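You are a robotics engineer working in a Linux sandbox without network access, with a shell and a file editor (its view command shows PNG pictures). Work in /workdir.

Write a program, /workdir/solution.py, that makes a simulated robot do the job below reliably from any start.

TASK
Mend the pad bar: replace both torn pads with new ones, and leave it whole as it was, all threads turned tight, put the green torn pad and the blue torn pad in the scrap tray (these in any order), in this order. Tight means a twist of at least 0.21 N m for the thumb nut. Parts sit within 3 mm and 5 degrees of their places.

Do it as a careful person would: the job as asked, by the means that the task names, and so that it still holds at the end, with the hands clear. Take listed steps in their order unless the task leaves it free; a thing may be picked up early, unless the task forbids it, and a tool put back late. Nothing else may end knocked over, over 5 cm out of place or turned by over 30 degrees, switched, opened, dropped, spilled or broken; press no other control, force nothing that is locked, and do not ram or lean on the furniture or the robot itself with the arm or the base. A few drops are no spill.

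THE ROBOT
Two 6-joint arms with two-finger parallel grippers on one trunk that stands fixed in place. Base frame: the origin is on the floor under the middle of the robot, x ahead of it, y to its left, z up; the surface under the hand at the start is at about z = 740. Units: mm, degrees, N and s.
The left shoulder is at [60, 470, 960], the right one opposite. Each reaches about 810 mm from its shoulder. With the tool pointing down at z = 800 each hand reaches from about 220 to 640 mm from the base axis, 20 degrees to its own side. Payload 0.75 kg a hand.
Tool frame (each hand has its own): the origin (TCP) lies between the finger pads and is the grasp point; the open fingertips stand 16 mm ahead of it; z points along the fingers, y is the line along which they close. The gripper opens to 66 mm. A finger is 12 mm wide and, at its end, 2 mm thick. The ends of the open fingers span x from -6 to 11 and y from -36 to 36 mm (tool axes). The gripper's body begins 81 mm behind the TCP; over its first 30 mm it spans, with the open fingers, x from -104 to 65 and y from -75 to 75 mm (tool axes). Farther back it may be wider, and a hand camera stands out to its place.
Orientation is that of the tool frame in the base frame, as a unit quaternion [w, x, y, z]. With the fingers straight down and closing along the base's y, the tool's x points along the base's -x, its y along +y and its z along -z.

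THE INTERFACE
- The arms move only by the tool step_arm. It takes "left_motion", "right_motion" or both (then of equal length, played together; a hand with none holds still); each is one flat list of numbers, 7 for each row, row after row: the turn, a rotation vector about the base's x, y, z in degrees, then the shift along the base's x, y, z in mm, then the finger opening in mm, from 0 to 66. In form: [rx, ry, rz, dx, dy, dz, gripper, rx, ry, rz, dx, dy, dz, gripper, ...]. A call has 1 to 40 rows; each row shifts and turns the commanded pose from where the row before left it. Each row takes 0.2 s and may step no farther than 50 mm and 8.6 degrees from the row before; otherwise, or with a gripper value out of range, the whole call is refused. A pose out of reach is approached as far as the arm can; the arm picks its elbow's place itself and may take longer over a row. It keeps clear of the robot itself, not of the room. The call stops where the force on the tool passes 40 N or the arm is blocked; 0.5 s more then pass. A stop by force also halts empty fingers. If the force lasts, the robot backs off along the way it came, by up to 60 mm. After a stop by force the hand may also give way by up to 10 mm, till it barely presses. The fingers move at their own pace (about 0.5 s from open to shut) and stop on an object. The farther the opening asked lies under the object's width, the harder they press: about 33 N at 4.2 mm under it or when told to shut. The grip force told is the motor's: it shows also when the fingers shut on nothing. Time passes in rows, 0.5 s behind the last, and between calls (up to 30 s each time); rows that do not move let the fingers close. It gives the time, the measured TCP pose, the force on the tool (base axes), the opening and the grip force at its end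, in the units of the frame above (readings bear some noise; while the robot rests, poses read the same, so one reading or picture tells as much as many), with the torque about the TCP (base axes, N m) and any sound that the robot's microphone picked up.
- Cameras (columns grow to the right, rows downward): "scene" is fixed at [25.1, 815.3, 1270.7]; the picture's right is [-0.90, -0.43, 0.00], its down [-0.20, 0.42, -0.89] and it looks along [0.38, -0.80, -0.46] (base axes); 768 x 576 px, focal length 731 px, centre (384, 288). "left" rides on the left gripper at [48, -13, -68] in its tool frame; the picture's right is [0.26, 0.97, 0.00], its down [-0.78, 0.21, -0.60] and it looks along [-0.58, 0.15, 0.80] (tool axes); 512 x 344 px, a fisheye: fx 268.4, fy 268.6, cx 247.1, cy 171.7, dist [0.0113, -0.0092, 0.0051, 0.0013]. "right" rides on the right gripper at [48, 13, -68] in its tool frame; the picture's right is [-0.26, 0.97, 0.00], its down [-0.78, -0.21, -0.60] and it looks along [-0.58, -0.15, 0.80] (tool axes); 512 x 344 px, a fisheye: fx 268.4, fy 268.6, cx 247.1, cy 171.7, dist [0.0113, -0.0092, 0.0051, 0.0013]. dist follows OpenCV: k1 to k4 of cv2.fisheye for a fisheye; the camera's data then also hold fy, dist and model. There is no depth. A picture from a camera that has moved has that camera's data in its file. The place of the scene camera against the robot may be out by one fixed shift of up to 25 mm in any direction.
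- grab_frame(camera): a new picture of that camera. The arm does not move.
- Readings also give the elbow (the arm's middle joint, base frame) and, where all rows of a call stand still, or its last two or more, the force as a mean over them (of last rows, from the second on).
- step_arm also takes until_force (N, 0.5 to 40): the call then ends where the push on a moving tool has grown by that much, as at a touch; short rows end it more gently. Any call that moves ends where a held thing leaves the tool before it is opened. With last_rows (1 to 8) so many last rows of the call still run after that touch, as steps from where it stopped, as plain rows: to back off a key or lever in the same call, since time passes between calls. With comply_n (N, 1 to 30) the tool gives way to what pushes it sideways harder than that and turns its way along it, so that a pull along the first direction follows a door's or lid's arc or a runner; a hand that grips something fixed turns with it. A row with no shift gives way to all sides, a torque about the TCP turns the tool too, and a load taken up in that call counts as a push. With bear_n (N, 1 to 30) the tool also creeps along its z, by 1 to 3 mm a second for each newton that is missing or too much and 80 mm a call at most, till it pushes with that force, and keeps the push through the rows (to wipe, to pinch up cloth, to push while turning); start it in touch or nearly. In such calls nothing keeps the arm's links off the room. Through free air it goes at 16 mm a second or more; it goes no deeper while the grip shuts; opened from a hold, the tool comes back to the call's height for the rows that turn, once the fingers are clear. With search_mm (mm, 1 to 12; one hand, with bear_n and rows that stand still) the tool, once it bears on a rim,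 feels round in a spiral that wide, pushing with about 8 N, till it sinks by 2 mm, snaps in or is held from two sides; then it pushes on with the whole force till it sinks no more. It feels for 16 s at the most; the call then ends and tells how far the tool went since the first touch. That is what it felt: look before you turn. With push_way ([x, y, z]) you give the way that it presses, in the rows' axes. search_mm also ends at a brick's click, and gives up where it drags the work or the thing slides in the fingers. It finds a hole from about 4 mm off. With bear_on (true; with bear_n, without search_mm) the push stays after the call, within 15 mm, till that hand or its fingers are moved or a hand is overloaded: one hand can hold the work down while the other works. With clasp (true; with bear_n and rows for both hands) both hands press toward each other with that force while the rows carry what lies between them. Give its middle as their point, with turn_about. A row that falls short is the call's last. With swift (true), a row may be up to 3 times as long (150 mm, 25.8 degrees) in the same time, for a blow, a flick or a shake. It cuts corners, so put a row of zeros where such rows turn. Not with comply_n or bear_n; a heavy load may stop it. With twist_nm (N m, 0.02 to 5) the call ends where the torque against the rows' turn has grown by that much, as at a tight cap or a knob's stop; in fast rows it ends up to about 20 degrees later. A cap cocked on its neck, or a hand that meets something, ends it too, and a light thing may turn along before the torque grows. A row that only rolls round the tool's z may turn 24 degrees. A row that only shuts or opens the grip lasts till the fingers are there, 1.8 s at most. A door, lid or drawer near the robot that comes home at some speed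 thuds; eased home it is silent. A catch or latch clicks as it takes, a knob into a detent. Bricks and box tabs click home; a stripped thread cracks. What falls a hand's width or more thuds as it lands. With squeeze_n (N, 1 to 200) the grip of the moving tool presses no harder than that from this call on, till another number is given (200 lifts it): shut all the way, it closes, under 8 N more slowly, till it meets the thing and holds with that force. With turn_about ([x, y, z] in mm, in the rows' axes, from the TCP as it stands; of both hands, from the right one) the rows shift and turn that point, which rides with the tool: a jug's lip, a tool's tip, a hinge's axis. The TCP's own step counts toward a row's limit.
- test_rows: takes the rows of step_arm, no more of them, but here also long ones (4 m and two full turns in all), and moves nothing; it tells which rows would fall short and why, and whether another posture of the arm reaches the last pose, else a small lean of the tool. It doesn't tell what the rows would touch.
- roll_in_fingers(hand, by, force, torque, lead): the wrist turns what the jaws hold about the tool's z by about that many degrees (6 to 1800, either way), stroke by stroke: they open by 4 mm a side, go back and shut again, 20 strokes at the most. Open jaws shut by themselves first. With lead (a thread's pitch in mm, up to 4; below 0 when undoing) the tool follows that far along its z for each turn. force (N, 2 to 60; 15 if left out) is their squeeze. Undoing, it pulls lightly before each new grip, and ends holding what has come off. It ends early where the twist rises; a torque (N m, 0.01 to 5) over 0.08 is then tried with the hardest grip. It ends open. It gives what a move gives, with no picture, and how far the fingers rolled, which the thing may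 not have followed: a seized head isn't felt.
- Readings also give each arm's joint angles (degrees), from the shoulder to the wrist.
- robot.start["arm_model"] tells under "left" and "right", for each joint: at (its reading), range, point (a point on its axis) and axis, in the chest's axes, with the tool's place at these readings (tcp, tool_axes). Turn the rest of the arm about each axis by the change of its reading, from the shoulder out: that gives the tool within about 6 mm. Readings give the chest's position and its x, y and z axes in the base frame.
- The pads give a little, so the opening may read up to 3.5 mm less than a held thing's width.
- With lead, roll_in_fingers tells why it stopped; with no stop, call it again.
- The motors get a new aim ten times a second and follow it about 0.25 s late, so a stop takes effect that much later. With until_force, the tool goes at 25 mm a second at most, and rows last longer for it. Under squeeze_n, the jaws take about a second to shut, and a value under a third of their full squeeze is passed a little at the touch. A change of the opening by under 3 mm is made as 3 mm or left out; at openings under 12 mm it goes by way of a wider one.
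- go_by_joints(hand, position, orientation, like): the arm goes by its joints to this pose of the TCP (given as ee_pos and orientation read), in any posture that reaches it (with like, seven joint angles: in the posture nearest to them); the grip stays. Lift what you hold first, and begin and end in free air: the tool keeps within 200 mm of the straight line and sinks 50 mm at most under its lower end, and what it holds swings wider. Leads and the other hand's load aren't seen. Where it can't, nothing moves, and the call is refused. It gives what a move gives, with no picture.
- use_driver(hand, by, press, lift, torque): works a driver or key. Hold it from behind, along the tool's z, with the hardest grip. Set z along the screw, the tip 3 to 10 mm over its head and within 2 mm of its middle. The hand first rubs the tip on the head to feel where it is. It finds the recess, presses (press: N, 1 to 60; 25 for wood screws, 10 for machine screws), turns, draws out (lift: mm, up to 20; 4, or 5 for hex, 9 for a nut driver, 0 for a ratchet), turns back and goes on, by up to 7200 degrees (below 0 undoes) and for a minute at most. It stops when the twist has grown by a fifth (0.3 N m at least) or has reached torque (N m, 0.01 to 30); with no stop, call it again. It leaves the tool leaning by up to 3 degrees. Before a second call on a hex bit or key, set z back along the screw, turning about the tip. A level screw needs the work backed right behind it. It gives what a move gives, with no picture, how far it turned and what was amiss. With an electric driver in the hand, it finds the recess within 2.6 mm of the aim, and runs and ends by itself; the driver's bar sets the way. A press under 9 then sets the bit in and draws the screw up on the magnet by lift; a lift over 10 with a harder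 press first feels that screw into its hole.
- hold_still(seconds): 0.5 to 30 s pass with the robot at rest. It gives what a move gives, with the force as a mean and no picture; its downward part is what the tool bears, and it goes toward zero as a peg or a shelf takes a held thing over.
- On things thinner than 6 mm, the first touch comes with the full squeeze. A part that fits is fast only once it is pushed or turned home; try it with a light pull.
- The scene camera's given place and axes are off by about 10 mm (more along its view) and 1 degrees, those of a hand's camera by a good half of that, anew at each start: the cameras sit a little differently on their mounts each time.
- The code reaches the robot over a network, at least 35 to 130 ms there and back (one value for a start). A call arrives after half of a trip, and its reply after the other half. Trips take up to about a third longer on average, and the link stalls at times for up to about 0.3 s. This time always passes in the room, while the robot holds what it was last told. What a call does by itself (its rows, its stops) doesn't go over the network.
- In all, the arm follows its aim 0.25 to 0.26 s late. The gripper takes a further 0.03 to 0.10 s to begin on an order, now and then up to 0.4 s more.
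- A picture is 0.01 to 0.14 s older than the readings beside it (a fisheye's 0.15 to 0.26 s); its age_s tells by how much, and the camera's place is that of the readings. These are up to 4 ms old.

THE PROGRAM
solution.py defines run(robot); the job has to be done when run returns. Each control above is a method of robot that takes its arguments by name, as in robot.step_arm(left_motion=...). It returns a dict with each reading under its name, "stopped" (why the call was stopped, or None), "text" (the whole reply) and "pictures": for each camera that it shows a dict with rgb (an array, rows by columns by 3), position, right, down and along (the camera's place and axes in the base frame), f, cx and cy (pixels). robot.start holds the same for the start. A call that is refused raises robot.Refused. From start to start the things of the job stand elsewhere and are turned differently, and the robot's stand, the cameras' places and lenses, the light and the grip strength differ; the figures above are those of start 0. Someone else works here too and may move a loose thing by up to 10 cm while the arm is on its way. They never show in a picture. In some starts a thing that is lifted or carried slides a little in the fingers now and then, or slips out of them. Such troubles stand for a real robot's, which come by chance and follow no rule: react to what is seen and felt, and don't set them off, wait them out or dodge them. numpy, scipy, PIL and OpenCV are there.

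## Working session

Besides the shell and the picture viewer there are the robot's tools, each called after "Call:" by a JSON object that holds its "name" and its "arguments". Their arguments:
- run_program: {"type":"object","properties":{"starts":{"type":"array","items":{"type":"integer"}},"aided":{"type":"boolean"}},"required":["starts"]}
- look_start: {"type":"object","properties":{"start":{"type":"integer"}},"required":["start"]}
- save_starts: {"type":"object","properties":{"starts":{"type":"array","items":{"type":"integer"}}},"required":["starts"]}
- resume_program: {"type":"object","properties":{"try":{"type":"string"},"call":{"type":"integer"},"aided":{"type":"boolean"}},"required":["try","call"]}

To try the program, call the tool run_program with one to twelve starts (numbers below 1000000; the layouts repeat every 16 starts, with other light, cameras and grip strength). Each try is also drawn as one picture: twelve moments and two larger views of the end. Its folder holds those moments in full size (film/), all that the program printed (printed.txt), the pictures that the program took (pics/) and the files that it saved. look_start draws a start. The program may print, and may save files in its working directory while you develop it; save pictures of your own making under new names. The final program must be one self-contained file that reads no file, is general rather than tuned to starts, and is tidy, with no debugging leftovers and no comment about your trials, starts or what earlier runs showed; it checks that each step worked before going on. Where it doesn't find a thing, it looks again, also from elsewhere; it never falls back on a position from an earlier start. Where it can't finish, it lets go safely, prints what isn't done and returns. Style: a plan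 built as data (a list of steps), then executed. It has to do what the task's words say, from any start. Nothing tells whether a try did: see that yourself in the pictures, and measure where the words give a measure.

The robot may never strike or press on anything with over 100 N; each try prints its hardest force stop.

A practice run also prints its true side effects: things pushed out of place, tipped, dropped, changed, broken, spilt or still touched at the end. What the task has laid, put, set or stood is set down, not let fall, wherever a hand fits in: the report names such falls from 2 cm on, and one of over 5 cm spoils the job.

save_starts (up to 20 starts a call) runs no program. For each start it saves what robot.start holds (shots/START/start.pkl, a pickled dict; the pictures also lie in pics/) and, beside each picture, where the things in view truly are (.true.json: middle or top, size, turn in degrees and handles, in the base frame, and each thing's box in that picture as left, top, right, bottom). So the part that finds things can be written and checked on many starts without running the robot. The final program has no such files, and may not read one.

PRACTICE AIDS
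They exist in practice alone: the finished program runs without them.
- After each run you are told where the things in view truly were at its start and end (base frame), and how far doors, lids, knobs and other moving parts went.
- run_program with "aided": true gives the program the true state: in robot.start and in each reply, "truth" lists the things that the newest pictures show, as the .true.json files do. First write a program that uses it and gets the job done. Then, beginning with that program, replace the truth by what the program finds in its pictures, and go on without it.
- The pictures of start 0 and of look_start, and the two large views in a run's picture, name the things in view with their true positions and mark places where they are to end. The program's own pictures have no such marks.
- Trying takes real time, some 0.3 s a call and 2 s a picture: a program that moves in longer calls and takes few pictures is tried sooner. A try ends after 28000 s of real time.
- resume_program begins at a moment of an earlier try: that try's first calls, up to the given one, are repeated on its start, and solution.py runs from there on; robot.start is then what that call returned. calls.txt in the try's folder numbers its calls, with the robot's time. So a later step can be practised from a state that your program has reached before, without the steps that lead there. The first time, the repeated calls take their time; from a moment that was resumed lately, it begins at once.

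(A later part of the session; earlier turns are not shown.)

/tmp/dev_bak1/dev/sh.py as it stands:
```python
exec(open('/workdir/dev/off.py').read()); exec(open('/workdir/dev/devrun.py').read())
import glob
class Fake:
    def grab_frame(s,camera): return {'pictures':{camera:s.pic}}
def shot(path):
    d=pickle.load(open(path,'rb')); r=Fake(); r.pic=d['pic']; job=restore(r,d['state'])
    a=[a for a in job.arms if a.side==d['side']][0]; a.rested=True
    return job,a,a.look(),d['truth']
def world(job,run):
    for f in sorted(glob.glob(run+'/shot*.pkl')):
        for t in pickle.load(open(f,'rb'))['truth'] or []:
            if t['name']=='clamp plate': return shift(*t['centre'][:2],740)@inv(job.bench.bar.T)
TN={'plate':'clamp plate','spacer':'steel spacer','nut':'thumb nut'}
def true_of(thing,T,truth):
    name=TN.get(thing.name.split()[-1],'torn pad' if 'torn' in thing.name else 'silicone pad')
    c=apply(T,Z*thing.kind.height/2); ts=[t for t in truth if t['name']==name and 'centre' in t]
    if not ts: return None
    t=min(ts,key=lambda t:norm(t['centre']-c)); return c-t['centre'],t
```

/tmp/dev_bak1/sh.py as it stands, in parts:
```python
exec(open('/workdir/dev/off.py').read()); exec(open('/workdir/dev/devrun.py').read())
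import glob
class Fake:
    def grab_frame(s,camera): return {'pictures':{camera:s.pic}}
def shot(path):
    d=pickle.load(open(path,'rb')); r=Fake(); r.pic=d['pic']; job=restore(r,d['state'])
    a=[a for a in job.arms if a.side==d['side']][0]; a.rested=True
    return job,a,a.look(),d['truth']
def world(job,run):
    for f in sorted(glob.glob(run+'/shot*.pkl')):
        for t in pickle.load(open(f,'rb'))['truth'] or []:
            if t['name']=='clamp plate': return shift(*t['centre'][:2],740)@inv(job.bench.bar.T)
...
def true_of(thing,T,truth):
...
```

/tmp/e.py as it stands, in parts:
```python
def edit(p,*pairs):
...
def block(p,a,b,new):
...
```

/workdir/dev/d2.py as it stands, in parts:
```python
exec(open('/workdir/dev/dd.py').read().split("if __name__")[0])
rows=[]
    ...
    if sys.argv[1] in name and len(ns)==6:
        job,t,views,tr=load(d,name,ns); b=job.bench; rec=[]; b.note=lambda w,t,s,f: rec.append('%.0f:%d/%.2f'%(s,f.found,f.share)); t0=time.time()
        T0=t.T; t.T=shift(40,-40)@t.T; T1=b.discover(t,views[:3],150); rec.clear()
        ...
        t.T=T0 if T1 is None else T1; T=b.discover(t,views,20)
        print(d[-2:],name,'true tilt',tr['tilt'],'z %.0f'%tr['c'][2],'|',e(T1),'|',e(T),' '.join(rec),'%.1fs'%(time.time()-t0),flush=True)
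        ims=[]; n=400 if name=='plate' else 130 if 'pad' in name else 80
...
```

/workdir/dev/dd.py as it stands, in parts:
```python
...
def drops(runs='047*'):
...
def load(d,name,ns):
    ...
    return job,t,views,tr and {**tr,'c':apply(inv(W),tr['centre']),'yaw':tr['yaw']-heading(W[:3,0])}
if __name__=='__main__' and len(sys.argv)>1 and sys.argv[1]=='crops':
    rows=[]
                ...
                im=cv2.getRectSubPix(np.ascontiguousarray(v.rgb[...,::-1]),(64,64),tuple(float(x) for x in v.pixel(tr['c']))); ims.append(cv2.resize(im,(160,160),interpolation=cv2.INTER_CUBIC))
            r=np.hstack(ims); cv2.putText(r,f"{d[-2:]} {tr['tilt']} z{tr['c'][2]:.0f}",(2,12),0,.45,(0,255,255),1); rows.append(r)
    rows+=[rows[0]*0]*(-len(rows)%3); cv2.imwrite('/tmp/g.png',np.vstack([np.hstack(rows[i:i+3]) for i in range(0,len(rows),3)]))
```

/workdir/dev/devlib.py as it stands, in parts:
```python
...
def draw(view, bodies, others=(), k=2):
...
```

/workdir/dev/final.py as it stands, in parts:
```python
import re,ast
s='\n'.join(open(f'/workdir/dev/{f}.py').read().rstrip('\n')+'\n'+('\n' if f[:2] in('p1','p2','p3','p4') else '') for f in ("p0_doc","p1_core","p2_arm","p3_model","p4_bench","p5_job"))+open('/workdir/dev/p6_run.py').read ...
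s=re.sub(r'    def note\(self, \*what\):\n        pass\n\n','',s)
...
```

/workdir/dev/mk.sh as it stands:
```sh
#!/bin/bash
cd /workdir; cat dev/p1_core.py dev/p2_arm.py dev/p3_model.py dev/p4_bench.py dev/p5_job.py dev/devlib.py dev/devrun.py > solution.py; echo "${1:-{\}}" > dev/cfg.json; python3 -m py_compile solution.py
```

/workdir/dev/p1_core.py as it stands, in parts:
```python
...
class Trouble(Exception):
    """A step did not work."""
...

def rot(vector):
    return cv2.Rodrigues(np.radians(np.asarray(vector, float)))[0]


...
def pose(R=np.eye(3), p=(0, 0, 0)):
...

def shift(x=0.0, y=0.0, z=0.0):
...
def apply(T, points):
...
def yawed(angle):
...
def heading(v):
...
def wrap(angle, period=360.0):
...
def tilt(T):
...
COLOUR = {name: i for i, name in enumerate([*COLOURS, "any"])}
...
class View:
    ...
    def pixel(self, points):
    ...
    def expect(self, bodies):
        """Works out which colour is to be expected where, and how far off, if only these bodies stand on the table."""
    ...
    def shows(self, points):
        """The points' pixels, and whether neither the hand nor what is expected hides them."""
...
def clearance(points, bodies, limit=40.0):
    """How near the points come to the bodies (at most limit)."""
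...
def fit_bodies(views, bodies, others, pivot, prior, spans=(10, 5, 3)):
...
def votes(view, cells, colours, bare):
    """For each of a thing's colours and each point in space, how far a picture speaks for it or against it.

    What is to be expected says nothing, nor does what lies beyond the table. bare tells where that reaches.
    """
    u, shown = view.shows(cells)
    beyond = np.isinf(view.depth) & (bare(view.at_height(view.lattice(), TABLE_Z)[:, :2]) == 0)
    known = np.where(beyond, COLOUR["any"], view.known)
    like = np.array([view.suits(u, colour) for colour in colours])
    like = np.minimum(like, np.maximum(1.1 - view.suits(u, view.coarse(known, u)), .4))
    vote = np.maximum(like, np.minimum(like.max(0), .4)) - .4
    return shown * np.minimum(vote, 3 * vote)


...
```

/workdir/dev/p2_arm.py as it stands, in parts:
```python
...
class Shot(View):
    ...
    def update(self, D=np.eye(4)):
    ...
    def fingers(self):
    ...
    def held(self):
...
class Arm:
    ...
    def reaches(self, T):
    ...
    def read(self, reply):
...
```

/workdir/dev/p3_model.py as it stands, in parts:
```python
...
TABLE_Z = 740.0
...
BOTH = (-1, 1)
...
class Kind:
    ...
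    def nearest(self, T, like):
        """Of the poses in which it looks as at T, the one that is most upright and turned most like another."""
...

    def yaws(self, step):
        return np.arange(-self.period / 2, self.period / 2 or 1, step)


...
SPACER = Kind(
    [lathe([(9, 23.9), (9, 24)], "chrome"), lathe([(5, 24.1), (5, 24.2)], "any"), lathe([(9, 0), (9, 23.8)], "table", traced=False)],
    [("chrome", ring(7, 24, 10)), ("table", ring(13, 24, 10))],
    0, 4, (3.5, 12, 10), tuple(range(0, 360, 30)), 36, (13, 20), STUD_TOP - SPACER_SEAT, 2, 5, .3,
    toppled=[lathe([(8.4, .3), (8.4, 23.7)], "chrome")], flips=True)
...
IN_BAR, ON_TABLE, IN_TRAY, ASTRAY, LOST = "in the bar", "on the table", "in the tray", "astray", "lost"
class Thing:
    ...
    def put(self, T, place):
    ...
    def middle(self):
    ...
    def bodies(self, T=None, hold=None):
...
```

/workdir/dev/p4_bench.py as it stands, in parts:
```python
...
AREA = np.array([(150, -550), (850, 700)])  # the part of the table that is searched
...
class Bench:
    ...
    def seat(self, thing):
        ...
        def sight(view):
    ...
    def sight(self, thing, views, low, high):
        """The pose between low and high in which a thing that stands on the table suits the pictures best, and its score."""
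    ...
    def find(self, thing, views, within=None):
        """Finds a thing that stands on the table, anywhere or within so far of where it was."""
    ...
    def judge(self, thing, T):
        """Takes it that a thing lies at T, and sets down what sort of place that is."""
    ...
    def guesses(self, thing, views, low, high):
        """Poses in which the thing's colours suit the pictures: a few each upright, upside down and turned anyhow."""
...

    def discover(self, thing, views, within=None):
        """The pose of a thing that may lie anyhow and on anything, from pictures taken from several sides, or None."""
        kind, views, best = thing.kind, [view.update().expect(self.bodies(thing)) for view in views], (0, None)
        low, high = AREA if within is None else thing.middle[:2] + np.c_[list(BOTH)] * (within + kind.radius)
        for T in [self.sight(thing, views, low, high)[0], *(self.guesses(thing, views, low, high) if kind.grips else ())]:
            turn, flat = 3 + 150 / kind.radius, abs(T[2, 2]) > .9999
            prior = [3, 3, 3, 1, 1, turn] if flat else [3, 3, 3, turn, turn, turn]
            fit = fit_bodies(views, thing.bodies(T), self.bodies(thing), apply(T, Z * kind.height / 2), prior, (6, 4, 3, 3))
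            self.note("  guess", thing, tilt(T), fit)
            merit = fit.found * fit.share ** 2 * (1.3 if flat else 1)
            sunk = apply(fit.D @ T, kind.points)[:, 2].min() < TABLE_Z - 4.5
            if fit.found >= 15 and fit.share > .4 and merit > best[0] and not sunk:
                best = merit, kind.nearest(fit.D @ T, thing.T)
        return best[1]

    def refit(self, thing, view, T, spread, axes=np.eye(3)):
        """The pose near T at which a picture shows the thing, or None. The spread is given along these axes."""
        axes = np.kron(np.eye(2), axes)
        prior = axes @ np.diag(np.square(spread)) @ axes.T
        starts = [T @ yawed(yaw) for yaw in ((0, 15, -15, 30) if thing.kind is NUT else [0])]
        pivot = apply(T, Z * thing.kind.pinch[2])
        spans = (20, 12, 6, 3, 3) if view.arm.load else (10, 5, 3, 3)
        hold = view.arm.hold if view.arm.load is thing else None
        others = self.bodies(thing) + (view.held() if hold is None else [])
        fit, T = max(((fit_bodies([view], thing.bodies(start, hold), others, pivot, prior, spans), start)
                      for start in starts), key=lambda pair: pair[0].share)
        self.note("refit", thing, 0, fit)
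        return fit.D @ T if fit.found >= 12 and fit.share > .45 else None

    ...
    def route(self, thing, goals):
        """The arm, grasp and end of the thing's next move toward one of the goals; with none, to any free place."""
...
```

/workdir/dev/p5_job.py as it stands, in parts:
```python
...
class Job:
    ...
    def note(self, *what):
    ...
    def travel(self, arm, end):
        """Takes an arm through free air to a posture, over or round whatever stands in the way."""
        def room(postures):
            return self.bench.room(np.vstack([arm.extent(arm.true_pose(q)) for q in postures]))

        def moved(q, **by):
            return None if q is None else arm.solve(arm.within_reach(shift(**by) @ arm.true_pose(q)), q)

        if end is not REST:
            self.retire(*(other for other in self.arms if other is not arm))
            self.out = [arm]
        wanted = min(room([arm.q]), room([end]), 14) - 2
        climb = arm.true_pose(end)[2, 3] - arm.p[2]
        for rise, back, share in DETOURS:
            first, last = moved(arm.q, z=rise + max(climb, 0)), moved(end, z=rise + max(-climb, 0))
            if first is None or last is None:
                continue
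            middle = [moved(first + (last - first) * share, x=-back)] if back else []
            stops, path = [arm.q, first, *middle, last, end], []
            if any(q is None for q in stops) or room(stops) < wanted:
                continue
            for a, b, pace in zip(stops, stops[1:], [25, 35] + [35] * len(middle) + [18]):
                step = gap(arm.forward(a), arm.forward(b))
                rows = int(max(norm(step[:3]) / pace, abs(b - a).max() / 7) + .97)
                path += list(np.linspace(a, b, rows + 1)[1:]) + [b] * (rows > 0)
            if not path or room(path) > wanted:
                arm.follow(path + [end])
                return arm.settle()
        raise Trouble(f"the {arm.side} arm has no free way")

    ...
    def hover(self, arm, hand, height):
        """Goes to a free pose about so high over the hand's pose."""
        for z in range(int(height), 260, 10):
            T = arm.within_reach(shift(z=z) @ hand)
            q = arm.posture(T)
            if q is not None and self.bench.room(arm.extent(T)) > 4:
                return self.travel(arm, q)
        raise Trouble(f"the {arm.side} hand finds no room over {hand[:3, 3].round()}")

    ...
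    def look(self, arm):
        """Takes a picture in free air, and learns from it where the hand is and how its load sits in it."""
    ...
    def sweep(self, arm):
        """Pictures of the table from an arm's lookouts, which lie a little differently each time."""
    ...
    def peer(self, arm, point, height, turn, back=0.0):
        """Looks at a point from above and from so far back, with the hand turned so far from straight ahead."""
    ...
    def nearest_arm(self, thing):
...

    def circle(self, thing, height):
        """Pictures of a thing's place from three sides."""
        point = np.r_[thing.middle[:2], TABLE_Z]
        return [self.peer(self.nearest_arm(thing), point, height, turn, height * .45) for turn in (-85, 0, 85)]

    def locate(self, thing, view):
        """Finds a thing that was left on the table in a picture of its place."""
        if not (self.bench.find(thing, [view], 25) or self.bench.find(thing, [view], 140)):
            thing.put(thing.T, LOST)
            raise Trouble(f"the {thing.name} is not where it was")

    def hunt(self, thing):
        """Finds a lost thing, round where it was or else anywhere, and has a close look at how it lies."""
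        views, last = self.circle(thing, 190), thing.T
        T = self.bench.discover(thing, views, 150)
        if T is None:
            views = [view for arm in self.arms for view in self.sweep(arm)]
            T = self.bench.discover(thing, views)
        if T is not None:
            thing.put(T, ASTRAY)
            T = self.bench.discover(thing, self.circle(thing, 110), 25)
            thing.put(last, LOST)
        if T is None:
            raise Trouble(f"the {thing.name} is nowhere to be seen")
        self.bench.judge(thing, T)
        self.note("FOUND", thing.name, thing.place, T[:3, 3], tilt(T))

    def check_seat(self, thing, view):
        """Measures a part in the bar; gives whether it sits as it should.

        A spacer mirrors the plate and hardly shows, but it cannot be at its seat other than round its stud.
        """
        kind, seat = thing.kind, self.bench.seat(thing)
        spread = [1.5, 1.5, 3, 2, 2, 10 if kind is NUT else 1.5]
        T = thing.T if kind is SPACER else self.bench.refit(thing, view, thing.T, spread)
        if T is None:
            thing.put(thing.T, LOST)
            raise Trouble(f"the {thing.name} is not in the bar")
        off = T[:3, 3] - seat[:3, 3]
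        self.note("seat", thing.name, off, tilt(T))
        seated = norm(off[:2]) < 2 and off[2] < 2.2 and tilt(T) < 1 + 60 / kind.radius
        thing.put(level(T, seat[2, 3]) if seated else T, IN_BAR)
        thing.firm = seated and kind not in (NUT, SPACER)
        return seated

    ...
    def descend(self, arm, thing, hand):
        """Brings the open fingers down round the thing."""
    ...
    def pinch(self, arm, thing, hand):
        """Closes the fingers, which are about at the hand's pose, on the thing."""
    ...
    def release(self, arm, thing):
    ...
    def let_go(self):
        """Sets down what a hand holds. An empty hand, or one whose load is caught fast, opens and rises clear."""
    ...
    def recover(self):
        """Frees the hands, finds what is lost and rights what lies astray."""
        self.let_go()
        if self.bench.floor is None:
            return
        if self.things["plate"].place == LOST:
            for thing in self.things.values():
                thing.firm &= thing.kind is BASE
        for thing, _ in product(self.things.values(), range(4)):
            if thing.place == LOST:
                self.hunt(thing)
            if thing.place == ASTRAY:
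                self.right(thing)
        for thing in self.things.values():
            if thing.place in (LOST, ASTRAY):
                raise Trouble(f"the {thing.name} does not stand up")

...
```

View /tmp/g.png

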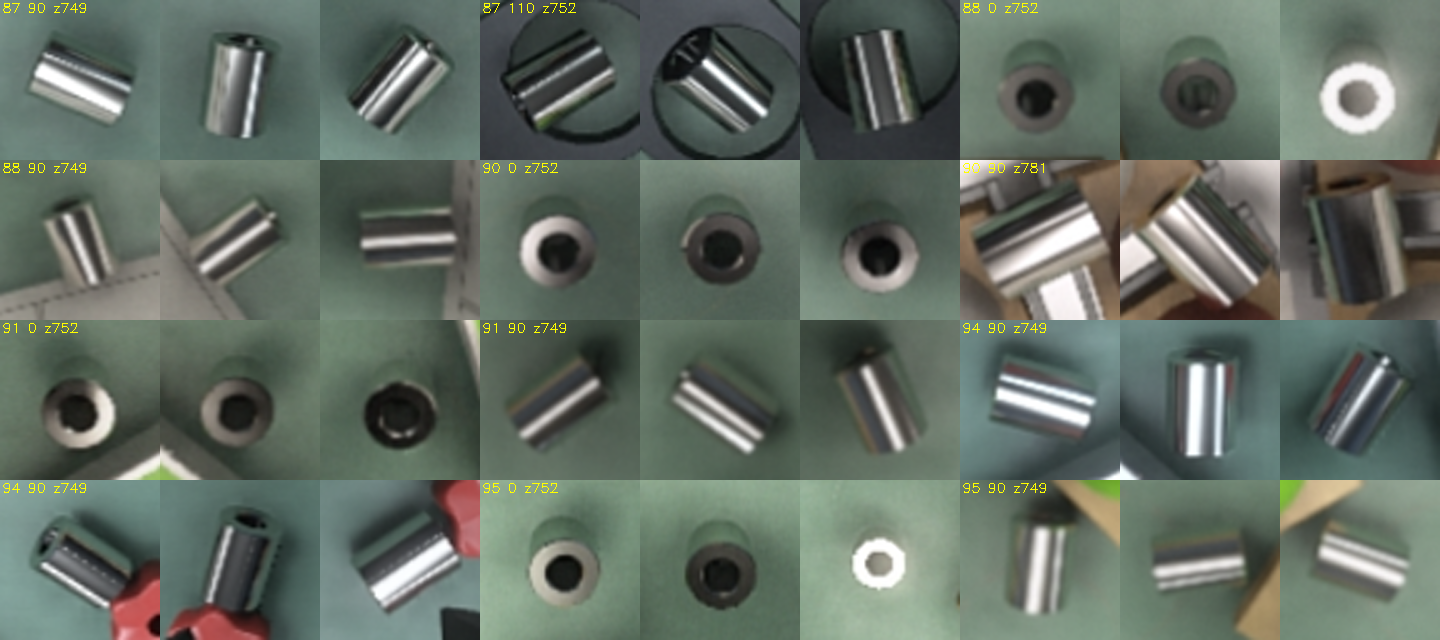

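```bash
cd /workdir; cp dev/p[1-5]_*.py dev/bak/; cat dev/e.py; python3 - <<'E'
exec(open('/workdir/dev/e.py').read())
block('p4_bench','    def discover(self','    def refit(self','''    def can_rest(self, thing, T):
        """Whether a thing can lie at T: not in the table or another thing, not in the air, and a spacer not on its rim."""
        kind = thing.kind
        low = apply(T, kind.points)[:, 2].min() - TABLE_Z
        if min(low, clearance(apply(T, [Z * kind.height / 2]), self.bodies(thing))) < -4.5:
            return False
        propped = clearance(apply(T, kind.cloud), self.bodies(thing, self.things["leaflet"])) < 5
        return propped or low < 4.5 and not (kind is SPACER and 12 < tilt(T) < 78)

    def likeliest(self, thing, views, poses):
        """Of poses near these at which the thing can lie, the one whose edges the pictures show best, or None."""
        kind, best = thing.kind, (0, None)
        for T in poses:
            turn, flat = 3 + 150 / kind.radius, abs(wrap(tilt(T), 90)) < .1
            prior = [3, 3, 3, 1, 1, turn] if flat else [3, 3, 3, turn, turn, turn]
            others = self.bodies(thing) + views[0].held()
            fit = fit_bodies(views, thing.bodies(T), others, apply(T, Z * kind.height / 2), prior, (6, 4, 3, 3))
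            self.note("  guess", thing, tilt(T), fit)
            merit = fit.found * fit.share ** 2 * (1.3 if flat else 1)
            if fit.found >= 15 and fit.share > .4 and merit > best[0] and self.can_rest(thing, fit.D @ T):
                best = merit, kind.nearest(fit.D @ T, thing.T)
        return best[1]

    def discover(self, thing, views, within=None):
        """The pose of a thing that may lie anyhow and on anything, from pictures taken from several sides, or None."""
        kind, views = thing.kind, [view.update().expect(self.bodies(thing)) for view in views]
        low, high = AREA if within is None else thing.middle[:2] + np.c_[list(BOTH)] * (within + kind.radius)
        poses = [self.sight(thing, views, low, high)[0], *(self.guesses(thing, views, low, high) if kind.grips else ())]
        return self.likeliest(thing, views, poses + [lie for T in poses[:4] for lie in kind.rolled(T)])

''')
edit('p3_model','''    def yaws(self, step):''','''    def rolled(self, T):
        """Poses on its side with their middle about that of T, if it is round: its colours do not tell how it is turned."""
        x, y, z = apply(T, Z * self.height / 2)
        at = shift(x, y, z if z > TABLE_Z + 2 * self.radius else TABLE_Z + self.radius)
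        return [at @ yawed(yaw) @ pose(rot(Y * 90), -X * self.height / 2) for yaw in range(0, 180, 30) if not self.period]

    def yaws(self, step):''')
edit('p1_core','''    What is to be expected says nothing, nor does what lies beyond the table. bare tells where that reaches.''','''    What is to be expected says nothing, nor does print on white or what lies beyond the table. bare tells where that reaches.''',
'''np.where(beyond, COLOUR["any"], view.known)''','''np.where(beyond | (view.known == COLOUR["white"]), COLOUR["any"], view.known)''')
E
cat > dev/d3.py <<'E'
exec(open('/workdir/dev/dd.py').read().split("if __name__")[0])
rows=[]
for d,name,ns in drops():
    if sys.argv[1] in name and len(ns)==6:
        job,t,views,tr=load(d,name,ns); b=job.bench; rec=[]; b.note=lambda w,t,s,f: rec.append((f.found*f.share**2,'%.0f:%d/%.2f'%(s,f.found,f.share))); t0=time.time()
        T0=t.T; T1=b.discover(t,views[:3],150); top=lambda:' '.join(list(dict.fromkeys(x[1] for x in sorted(rec)[::-1]))[:3]); r1=top(); rec.clear()
        e=lambda T:'None' if T is None else '%s tilt %.0f yaw %.0f'%(np.round(apply(T,Z*t.kind.height/2)-tr['c'],1),tilt(T),heading(T[:3,2]))
        t.T=shift(*(tr['c']-t.middle+3))@T0; T=b.discover(t,views[3:],25)
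        print(d[-2:],name[:5],'true tilt',tr['tilt'],'z %.0f'%tr['c'][2],'|',e(T1),r1,'|',e(T),top(),'%.1fs'%(time.time()-t0),flush=True)
        ims=[]; n=400 if name=='plate' else 130 if 'pad' in name else 80
        for v in views[3:]:
            im=draw(v,t.bodies(T) if T is not None else [],b.bodies(t)+v.fingers(),2); ims.append(cv2.resize(cv2.getRectSubPix(im,(2*n,2*n),tuple(2*float(x) for x in v.pixel(tr['c']))),(160,160),interpolation=cv2.INTER_AREA))
        r=np.hstack(ims); cv2.putText(r,f"{d[-2:]} {tr['tilt']} z{tr['c'][2]:.0f}",(2,12),0,.45,(0,255,255),1); rows.append(r)
rows+=[rows[0]*0]*(-len(rows)%3); cv2.imwrite('/tmp/g.png',np.vstack([np.hstack(rows[i:i+3]) for i in range(0,len(rows),3)]))
E
python3 dev/d3.py spacer
```

```text
def edit(p,*pairs):
    p='/workdir/dev/'+p; s=open(p).read()
    for a,b in zip(pairs[::2],pairs[1::2]):
        assert s.count(a)==1,(s.count(a),a)
        s=s.replace(a,b)
    open(p,'w').write(s)
def block(p,a,b,new):
    p='/workdir/dev/'+p; s=open(p).read(); i=s.index(a); j=s.index(b,i) if b else len(s)
    open(p,'w').write(s[:i]+new+s[j:])
87 left  true tilt 90 z 749 | [7.6 2.1 9. ] tilt 0 yaw 32 34:25/0.60 9:21/0.62 0:21/0.58 | [0.3 0.5 1.9] tilt 54 yaw -125 56:68/0.76 0:49/0.48 0:50/0.46 3.8s
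87 right true tilt 110 z 752 | [3.8 1.2 5.1] tilt 0 yaw -2 0:28/0.55 0:26/0.54 0:24/0.50 | [ 1.3  0.6 -0.6] tilt 55 yaw 107 57:55/0.62 0:51/0.50 1:50/0.49 5.3s
88 left  true tilt 0 z 752 | [-0.1 -0.6  0.2] tilt 0 yaw -7 7:70/0.91 0:69/0.91 9:69/0.90 | [ 0.6 -0.7  1.4] tilt 0 yaw -115 12:91/0.84 0:89/0.82 13:88/0.82 5.1s
88 right true tilt 90 z 749 | None 25:40/0.56 0:37/0.51 0:34/0.47 | None 11:45/0.47 13:39/0.41 0:36/0.38 5.0s
90 left  true tilt 0 z 752 | [-0.6 -0.5  0.6] tilt 0 yaw 77 0:32/0.97 0:35/0.92 0:33/0.92 | [-0.3 -0.9  0.2] tilt 0 yaw -105 0:89/0.97 11:84/0.95 0:86/0.92 4.3s
90 right true tilt 90 z 781 | [-0.9  3.8 -1.7] tilt 0 yaw -125 0:30/0.61 0:28/0.57 8:26/0.51 | None 82:17/0.24 89:13/0.19 0:13/0.15 5.0s
91 left  true tilt 0 z 752 | [-0.9 -0.5  2.2] tilt 0 yaw -147 0:75/0.96 0:71/0.92 0:70/0.92 | [-0.2 -0.3  0.5] tilt 0 yaw -172 13:100/0.94 16:98/0.92 0:98/0.92 4.4s
91 right true tilt 90 z 749 | [130.3 -48.2   0.7] tilt 0 yaw -17 0:33/0.58 88:28/0.53 72:29/0.52 | [ 0.2 -1.2  1. ] tilt 85 yaw 2 82:65/0.70 70:54/0.58 0:41/0.40 5.2s
94 left  true tilt 90 z 749 | None 0:18/0.56 86:15/0.45 0:13/0.41 | [-0.9  0.6  2. ] tilt 63 yaw -136 62:61/0.65 0:33/0.50 39:33/0.42 5.5s
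94 right true tilt 90 z 749 | [1.  1.8 3.3] tilt 15 yaw -72 20:25/0.74 19:20/0.61 31:19/0.56 | [-0.5 -3.3 -0.4] tilt 0 yaw 61 0:47/0.51 0:45/0.49 0:40/0.42 5.4s
95 left  true tilt 0 z 752 | [-0.7  0.8 -0.7] tilt 0 yaw 166 0:71/0.97 0:71/0.96 0:69/0.93 | [-0.2  0.8 -0.7] tilt 0 yaw -87 0:91/0.98 0:90/0.97 19:89/0.96 5.5s
95 right true tilt 90 z 749 | None 0:14/0.58 46:16/0.44 0:10/0.40 | [ 1.3 -1.1  0.8] tilt 90 yaw -140 89:71/0.82 76:70/0.80 62:70/0.80 4.7sTraceback (most recent call last):
  File "<stdin>", line 2, in <module>
  File "<string>", line 8, in block
FileNotFoundError: [Errno 2] No such file or directory: '/workdir/dev/p4_bench'
```

View /tmp/g.png

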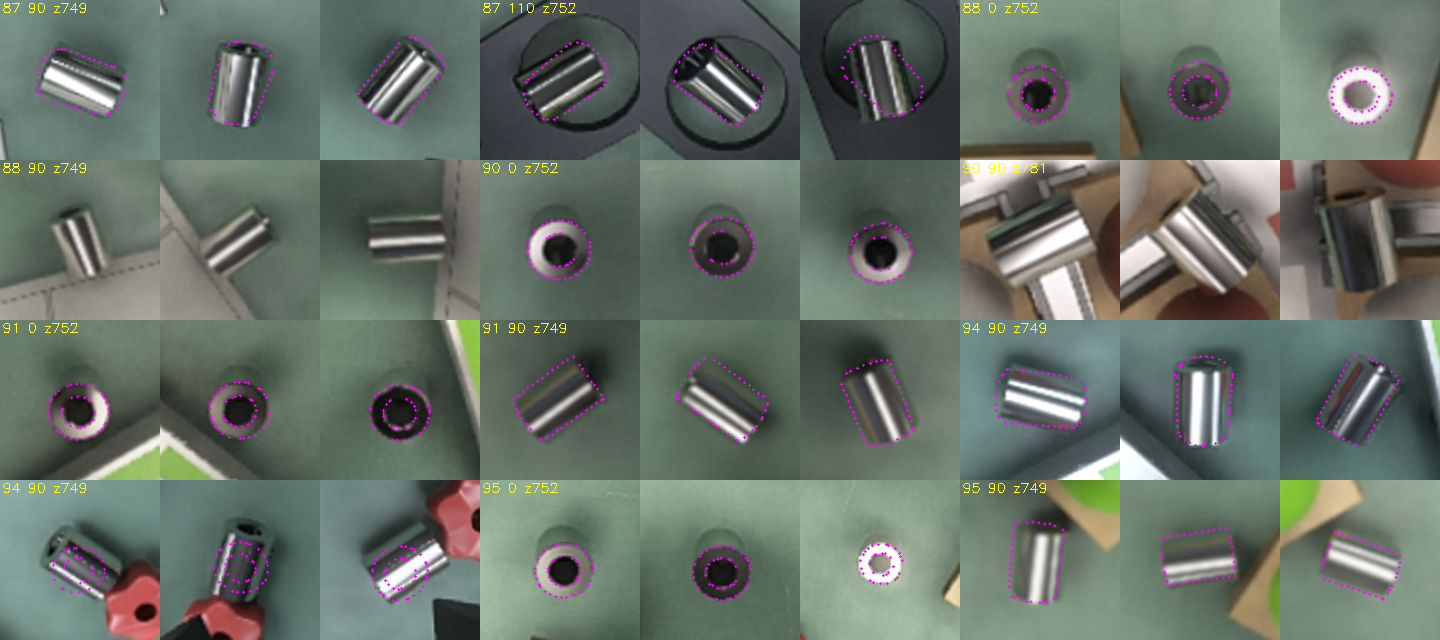

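```bash
cd /workdir; python3 - <<'E'
exec(open('/workdir/dev/e.py').read())
block('p4_bench.py','    def discover(self','    def refit(self','''    def can_rest(self, thing, T):
        """Whether a thing can lie at T: not in the table or another thing, not in the air, and a spacer not on its rim."""
        kind = thing.kind
        low = apply(T, kind.points)[:, 2].min() - TABLE_Z
        if min(low, clearance(apply(T, [Z * kind.height / 2]), self.bodies(thing))) < -4.5:
            return False
        propped = clearance(apply(T, kind.cloud), self.bodies(thing, self.things["leaflet"])) < 5
        return propped or low < 4.5 and not (kind is SPACER and 12 < tilt(T) < 78)

    def likeliest(self, thing, views, poses):
        """Of poses near these at which the thing can lie, the one whose edges the pictures show best, or None."""
        kind, best = thing.kind, (0, None)
        for T in poses:
            turn, flat = 3 + 150 / kind.radius, abs(wrap(tilt(T), 90)) < .1
            prior = [3, 3, 3, 1, 1, turn] if flat else [3, 3, 3, turn, turn, turn]
            others = self.bodies(thing) + views[0].held()
            fit = fit_bodies(views, thing.bodies(T), others, apply(T, Z * kind.height / 2), prior, (6, 4, 3, 3))
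            self.note("  guess", thing, tilt(T), fit)
            merit = fit.found * fit.share ** 2 * (1.3 if flat else 1)
            if fit.found >= 15 and fit.share > .4 and merit > best[0] and self.can_rest(thing, fit.D @ T):
                best = merit, kind.nearest(fit.D @ T, thing.T)
        return best[1]

    def discover(self, thing, views, within=None):
        """The pose of a thing that may lie anyhow and on anything, from pictures taken from several sides, or None."""
        kind, views = thing.kind, [view.update().expect(self.bodies(thing)) for view in views]
        low, high = AREA if within is None else thing.middle[:2] + np.c_[list(BOTH)] * (within + kind.radius)
        poses = [self.sight(thing, views, low, high)[0], *(self.guesses(thing, views, low, high) if kind.grips else ())]
        return self.likeliest(thing, views, poses + [lie for T in poses[:4] for lie in kind.rolled(T)])

''')
edit('p3_model.py','''    def yaws(self, step):''','''    def rolled(self, T):
        """Poses on its side with their middle about that of T, if it is round: its colours do not tell how it is turned."""
        x, y, z = apply(T, Z * self.height / 2)
        at = shift(x, y, z if z > TABLE_Z + 2 * self.radius else TABLE_Z + self.radius)
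        return [at @ yawed(yaw) @ pose(rot(Y * 90), -X * self.height / 2) for yaw in range(0, 180, 30) if not self.period]

    def yaws(self, step):''')
edit('p1_core.py','''    What is to be expected says nothing, nor does what lies beyond the table. bare tells where that reaches.''','''    What is to be expected says nothing, nor does print on white or what lies beyond the table. bare tells where that reaches.''',
'''np.where(beyond, COLOUR["any"], view.known)''','''np.where(beyond | (view.known == COLOUR["white"]), COLOUR["any"], view.known)''')
E
python3 dev/d3.py spacer
```

```text
87 left  true tilt 90 z 749 | [1.4 0.4 1.8] tilt 90 yaw 59 90:26/0.90 90:25/0.86 90:24/0.86 | [-0.6  1.2  0.7] tilt 90 yaw 61 90:75/0.81 90:72/0.77 90:70/0.75 4.8s
87 right true tilt 110 z 752 | [ 0.   0.8 -3.8] tilt 90 yaw -94 90:28/0.64 90:28/0.62 90:27/0.63 | [ 0.6  2.7 -4.7] tilt 90 yaw 87 57:55/0.62 90:55/0.61 90:56/0.60 4.8s
88 left  true tilt 0 z 752 | [-0.1 -0.6  0.2] tilt 0 yaw -7 0:69/0.91 7:68/0.88 0:68/0.88 | [ 0.6 -0.7  1.4] tilt 0 yaw -115 12:91/0.84 0:89/0.82 13:88/0.82 5.1s
88 right true tilt 90 z 749 | [-0.8  0.1 -1. ] tilt 90 yaw 2 90:48/0.74 90:46/0.71 90:46/0.70 | [ 0.8 -0.8 -0.5] tilt 90 yaw 174 90:52/0.63 90:49/0.59 90:47/0.57 4.9s
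90 left  true tilt 0 z 752 | [-0.6 -0.4  1.4] tilt 0 yaw -117 0:36/0.95 0:32/0.97 0:32/0.91 | [-0.3 -0.9  0.2] tilt 0 yaw -105 0:89/0.97 11:84/0.95 0:86/0.92 5.0s
90 right true tilt 90 z 781 | [ 0.4  1.  -0.1] tilt 90 yaw 96 90:58/0.73 90:55/0.70 90:44/0.56 | None 81:14/0.20 0:13/0.15 90:6/0.18 5.1s
91 left  true tilt 0 z 752 | [-0.9 -0.5  2.4] tilt 0 yaw -109 0:75/0.96 9:73/0.94 0:71/0.92 | [-0.2 -0.3  0.5] tilt 0 yaw -172 13:100/0.94 16:98/0.92 0:98/0.92 5.3s
91 right true tilt 90 z 749 | [125.3 -42.2  -0.2] tilt 90 yaw 152 7:28/0.52 90:15/0.65 0:24/0.47 | [ 0.2 -1.2  1. ] tilt 85 yaw 2 82:65/0.70 90:54/0.58 70:54/0.58 5.9s
94 left  true tilt 90 z 749 | [-0.1 -1.9 -1.6] tilt 90 yaw -147 90:27/0.75 90:26/0.72 90:23/0.64 | [0.2 0.4 0.7] tilt 90 yaw -137 90:86/0.91 90:81/0.85 90:79/0.83 5.2s
94 right true tilt 90 z 749 | [1.5 0.6 0.6] tilt 90 yaw -81 90:22/0.67 90:23/0.59 90:20/0.61 | [-0.3  0.5  3.4] tilt 90 yaw -77 90:61/0.75 90:44/0.55 0:47/0.51 5.7s
95 left  true tilt 0 z 752 | [-0.8  0.9 -0. ] tilt 0 yaw -134 0:71/0.96 0:70/0.96 0:68/0.92 | [-0.2  0.8 -0.7] tilt 0 yaw -87 0:91/0.98 0:90/0.97 19:89/0.96 7.3s
95 right true tilt 90 z 749 | [-0.8 -0.1 -1.5] tilt 90 yaw 38 90:24/0.62 90:23/0.59 90:23/0.57 | [ 1.3 -1.1  0.8] tilt 90 yaw -140 89:71/0.82 76:70/0.80 62:70/0.80 6.5s
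```

View /tmp/g.png

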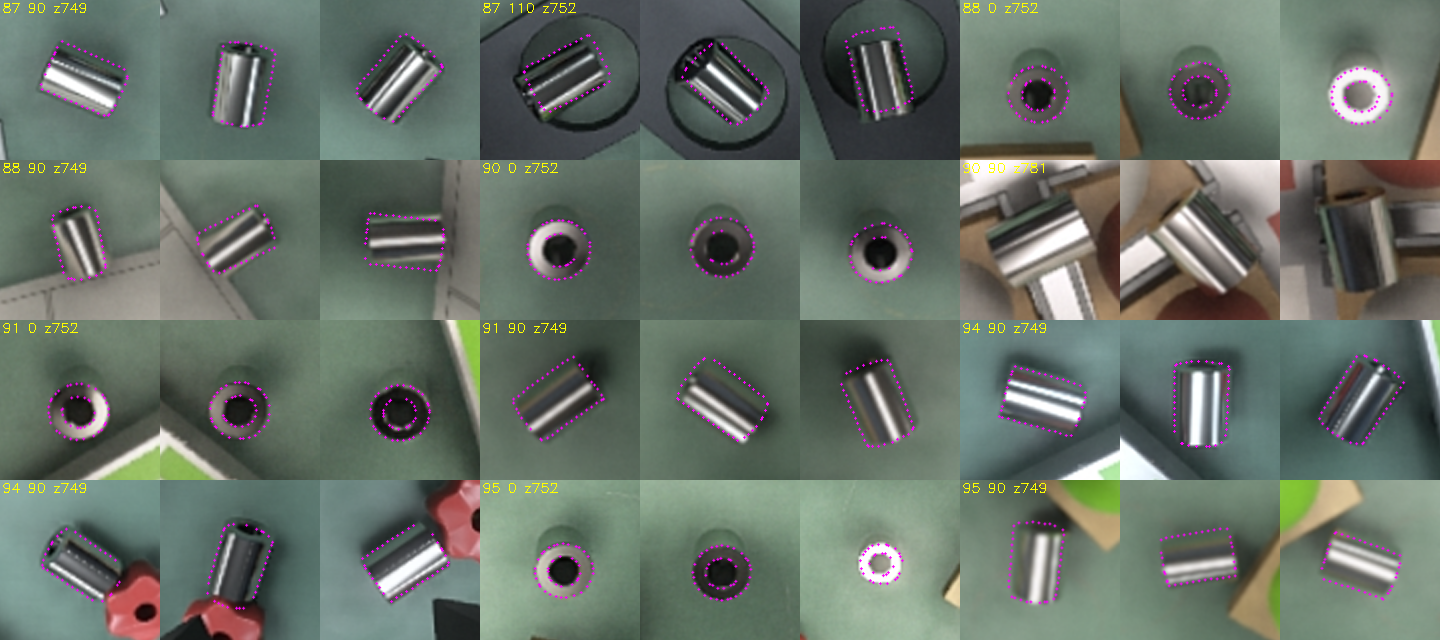

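```bash
cd /workdir; python3 - <<'E'
exec(open('/workdir/dev/e.py').read())
edit('p4_bench.py','''        kind = thing.kind
        low = apply(T, kind.points)[:, 2].min() - TABLE_Z
        if min(low, clearance(apply(T, [Z * kind.height / 2]), self.bodies(thing))) < -4.5:
            return False
''','''        kind, points = thing.kind, apply(T, thing.kind.points)
        low = points[:, 2].min() - TABLE_Z
        if min(low, clearance(points, self.bodies(thing))) < -4.5:
            return False
''','''        poses = [self.sight(thing, views, low, high)[0], *(self.guesses(thing, views, low, high) if kind.grips else ())]
        return self.likeliest(thing, views, poses + [lie for T in poses[:4] for lie in kind.rolled(T)])
''','''        poses = [thing.T, self.sight(thing, views, low, high)[0], *(self.guesses(thing, views, low, high) if kind.grips else ())]
        return self.likeliest(thing, views, poses + [lie for T in poses[:5] for lie in kind.rolled(T)])
''')
block('p5_job.py','    def circle(self','    def check_seat(self','''    def circle(self, thing, height):
        """Pictures of a thing's place from three sides, as far as there is room for them."""
        views, point = [], np.r_[thing.middle[:2], TABLE_Z]
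        for turn in (-85, 0, 85):
            with suppress(NoWay):
                views.append(self.peer(self.nearest_arm(thing), point, height, turn, height * .45))
        return views

    def locate(self, thing, view):
        """Finds a thing that was left standing on the table in a picture of its place."""
        if not (self.bench.find(thing, [view], 25) or self.bench.find(thing, [view], 140)):
            thing.put(thing.T, LOST)
            raise Trouble(f"the {thing.name} is not where it was")
        T = self.bench.likeliest(thing, [view], [thing.T] + thing.kind.rolled(thing.T)) if thing.kind is SPACER else None
        if T is not None and tilt(T) > 45:
            thing.put(T, LOST)
            raise Trouble(f"the {thing.name} has fallen over")

    def feel(self, spacer):
        """Feels whether a lost spacer has dropped round its stud, where it hardly shows."""
        last = spacer.T
        spacer.put(self.bench.seat(spacer), IN_BAR)
        try:
            arm, G, _ = self.bench.route(spacer, [])
            self.hover(arm, spacer.T @ G, 50)
            self.look(arm)
            self.descend(arm, spacer, spacer.T @ G)
            self.pinch(arm, spacer, spacer.T @ G)
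            self.release(arm, spacer)
        except Trouble:
            spacer.put(last, LOST)
            self.let_go()

    def hunt(self, thing):
        """Finds a lost thing, round where it was or else anywhere, and has a close look at how it lies."""
        last = thing.T
        for within in (150, None):
            views = self.circle(thing, 190) if within else [view for arm in self.arms for view in self.sweep(arm)]
            T = self.bench.discover(thing, views, within)
            if T is not None:
                thing.put(T, ASTRAY)
                try:
                    T = self.bench.discover(thing, self.circle(thing, 110), 25)
                finally:
                    thing.put(last, LOST)
            if T is not None:
                self.bench.judge(thing, T)
                self.note("FOUND", thing.name, thing.place, T[:3, 3], tilt(T))
                return
        raise Trouble(f"the {thing.name} is nowhere to be seen")

''')
edit('p5_job.py','''        raise Trouble(f"the {arm.side} arm has no free way")''','''        raise NoWay(f"the {arm.side} arm has no free way")''',
'''        raise Trouble(f"the {arm.side} hand finds no room over''','''        raise NoWay(f"the {arm.side} hand finds no room over''',
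'''            if thing.place == LOST:
                self.hunt(thing)
''','''            if thing.place == LOST and thing.kind is SPACER and norm((thing.T - self.bench.seat(thing))[:2, 3]) < 30:
                self.feel(thing)
            if thing.place == LOST:
                self.hunt(thing)
''')
edit('p1_core.py','''def rot(vector):''','''class NoWay(Trouble):
    """An arm finds no free way, and has not moved."""


def rot(vector):''')
edit('p4_bench.py','''        kind, views = thing.kind, [view.update().expect(self.bodies(thing)) for view in views]
''','''        if len(views) < 2:
            return None
        kind, views = thing.kind, [view.update().expect(self.bodies(thing)) for view in views]
''')
E
for k in spacer nut pad plate; do python3 dev/d3.py $k > /tmp/d3_$k.txt 2>&1 & cp /tmp/g.png /tmp/g_$k.png; wait; done; cut -c1-40,100- /dev/null; for k in spacer nut pad plate; do echo $k; sed -E 's/ [0-9]+:[0-9]+\/[0-9.]+//g' /tmp/d3_$k.txt; done
```

```text
spacer
87 left  true tilt 90 z 749 | [1.4 0.4 1.8] tilt 90 yaw 59 | [-0.5  1.2  0.3] tilt 90 yaw 61 7.2s
87 right true tilt 110 z 752 | [ 0.   0.8 -3.8] tilt 90 yaw -94 | [ 1.   1.1 -1.3] tilt 90 yaw -88 8.1s
88 left  true tilt 0 z 752 | [-0.1 -0.6  0.2] tilt 0 yaw -7 | [ 0.6 -0.7  1.4] tilt 0 yaw -115 7.3s
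88 right true tilt 90 z 749 | [-0.8  0.1 -1. ] tilt 90 yaw 2 | [ 0.8 -0.8 -0.5] tilt 90 yaw 174 8.2s
90 left  true tilt 0 z 752 | [-0.6 -0.4  1.4] tilt 0 yaw -117 | [-0.3 -0.9  0.2] tilt 0 yaw -105 7.2s
90 right true tilt 90 z 781 | [ 0.4  1.  -0.1] tilt 90 yaw 96 | [2.6 3.9 4.1] tilt 90 yaw 1 6.1s
91 left  true tilt 0 z 752 | [-0.9 -0.5  2.4] tilt 0 yaw -109 | [-0.2 -0.3  0.5] tilt 0 yaw -172 7.2s
91 right true tilt 90 z 749 | [127.4 -47.8   0.3] tilt 11 yaw -4 | [-0.2  0.8  0.5] tilt 90 yaw -176 9.5s
94 left  true tilt 90 z 749 | [-0.1 -1.9 -1.6] tilt 90 yaw -147 | [0.2 0.4 0.7] tilt 90 yaw -137 9.7s
94 right true tilt 90 z 749 | [1.5 0.6 0.6] tilt 90 yaw -81 | [-0.3  0.5  3.4] tilt 90 yaw -77 9.4s
95 left  true tilt 0 z 752 | [-0.8  0.9 -0. ] tilt 0 yaw -134 | [-0.2  0.8 -0.7] tilt 0 yaw -87 11.2s
95 right true tilt 90 z 749 | [-0.8 -0.1 -1.5] tilt 90 yaw 38 | [ 1.3 -1.1  0.8] tilt 90 yaw -140 6.9s
nut
87 left  true tilt 0 z 749 | [0.5 0.2 2.4] tilt 0 yaw 179 | [0.4 0.4 2.4] tilt 0 yaw -166 5.8s
87 right true tilt 20 z 771 | [-0.3 -1.9 -3.9] tilt 0 yaw -101 | [-0.2  0.2  0.8] tilt 17 yaw -110 6.2s
88 left  true tilt 0 z 749 | [ 1.9 -0.5 -1.1] tilt 0 yaw -101 | [ 2.2 -0.7  0.8] tilt 0 yaw -148 5.7s
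88 right true tilt 90 z 756 | [ 0.7 -5.4 -6.4] tilt 0 yaw -22 | [ 0.3 -0.2 -0.6] tilt 87 yaw -65 3.9s
90 left  true tilt 0 z 749 | [-0.2 -0.8  1.2] tilt 0 yaw 150 | [ 0.5 -0.7  1.3] tilt 0 yaw -168 3.6s
90 right true tilt 180 z 749 | [-1.   0.8 -0.5] tilt 180 yaw 127 | [-0.4 -0.2  1.4] tilt 180 yaw 96 4.0s
91 left  true tilt 0 z 749 | [-0.8 -0.6  0.3] tilt 0 yaw -142 | [-0.4 -0.5  0.9] tilt 0 yaw 168 4.3s
91 right true tilt 0 z 769 | [ 0.4 -0.6 -0.3] tilt 0 yaw -47 | [ 0.4 -0.3  0.6] tilt 0 yaw -26 4.1s
94 left  true tilt 0 z 749 | [-0.   0.5  0.5] tilt 0 yaw -46 | [-0.1 -0.1  1.3] tilt 0 yaw 124 3.8s
94 right true tilt 41 z 752 | [-0.  -1.  -0.5] tilt 0 yaw -118 | [-0.5 -0.7 -2.7] tilt 0 yaw -141 3.9s
95 left  true tilt 0 z 749 | [-0.3  0.5 -0.5] tilt 0 yaw -37 | [-0.   0.4  0.7] tilt 0 yaw 175 3.6s
95 right true tilt 0 z 769 | [-0.3 -0.6 -1.2] tilt 0 yaw -111 | [0.2 0.  0.3] tilt 0 yaw 128 3.5s
pad
87 torn  true tilt 0 z 763 | [-0.6 -0.4  1.6] tilt 0 yaw 145 | [-0.5 -0.1  0.9] tilt 1 yaw 168 3.7s
87 torn  true tilt 86 z 766 | [ 0.3 -0.4  0.2] tilt 86 yaw -170 | [ 5.2  0.8 -5.1] tilt 98 yaw -170 3.7s
88 torn  true tilt 0 z 763 | [-0.1  0.3  1.6] tilt 1 yaw -157 | [-1.  -0.8  1.5] tilt 0 yaw -90 4.0s
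88 torn  true tilt 93 z 763 | None | [-0.3 -0.5  2.8] tilt 92 yaw -37 3.7s
90 torn  true tilt 0 z 763 | [-1.2  0.3  2.8] tilt 1 yaw -170 | [-0.1  0.5  2.5] tilt 1 yaw -164 4.2s
90 torn  true tilt 0 z 771 | [-0.3  1.3 -0.1] tilt 0 yaw -92 | [-0.2 -0.1  0.8] tilt 1 yaw -174 6.3s
91 torn  true tilt 0 z 763 | [-0.8 -1.1 -0. ] tilt 0 yaw 14 | [-0.4 -1.   0.8] tilt 0 yaw -24 5.1s
91 torn  true tilt 114 z 757 | [ 0.1 -0.8  2.1] tilt 113 yaw 113 | [-0.  -0.5  1.4] tilt 113 yaw 113 4.7s
94 torn  true tilt 114 z 757 | [ 0.2 -1.  -0.1] tilt 114 yaw 45 | [-0.1 -1.2  1.1] tilt 113 yaw 46 4.9s
94 torn  true tilt 0 z 763 | [-1.3  1.4  0.9] tilt 0 yaw -36 | [-0.3  0.6  1.3] tilt 0 yaw -33 5.4s
95 torn  true tilt 0 z 763 | [-0.4  0.6 -1.3] tilt 0 yaw -36 | [-0.8  0.3 -0.8] tilt 0 yaw 35 6.0s
95 torn  true tilt 114 z 757 | None | [ 0.4  1.1 -0. ] tilt 113 yaw 35 5.9s
plate
87 plate true tilt 19 z 759 | [-0.4  0.1 -0.6] tilt 19 yaw 177 | [-0.6  0.7  0.5] tilt 19 yaw 178 7.2s
88 plate true tilt 165 z 751 | [-1.   0.2 -0.3] tilt 14 yaw -7 | [-0.3  0.2 -0.9] tilt 15 yaw -5 7.6s
91 plate true tilt 22 z 754 | [ 0.3 -0.1 -1.6] tilt 16 yaw -179 | [-0.  -0.1  1.4] tilt 19 yaw -178 8.0s
94 plate true tilt 65 z 790 | [ -0.5  -2.5 -18.8] tilt 76 yaw 0 | [-0.4  1.   1.1] tilt 66 yaw 1 6.5s
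95 plate true tilt 0 z 744 | [0.2 0.2 0.8] tilt 0 yaw 7 | [0.5 0.1 0.8] tilt 0 yaw 109 5.0s
```

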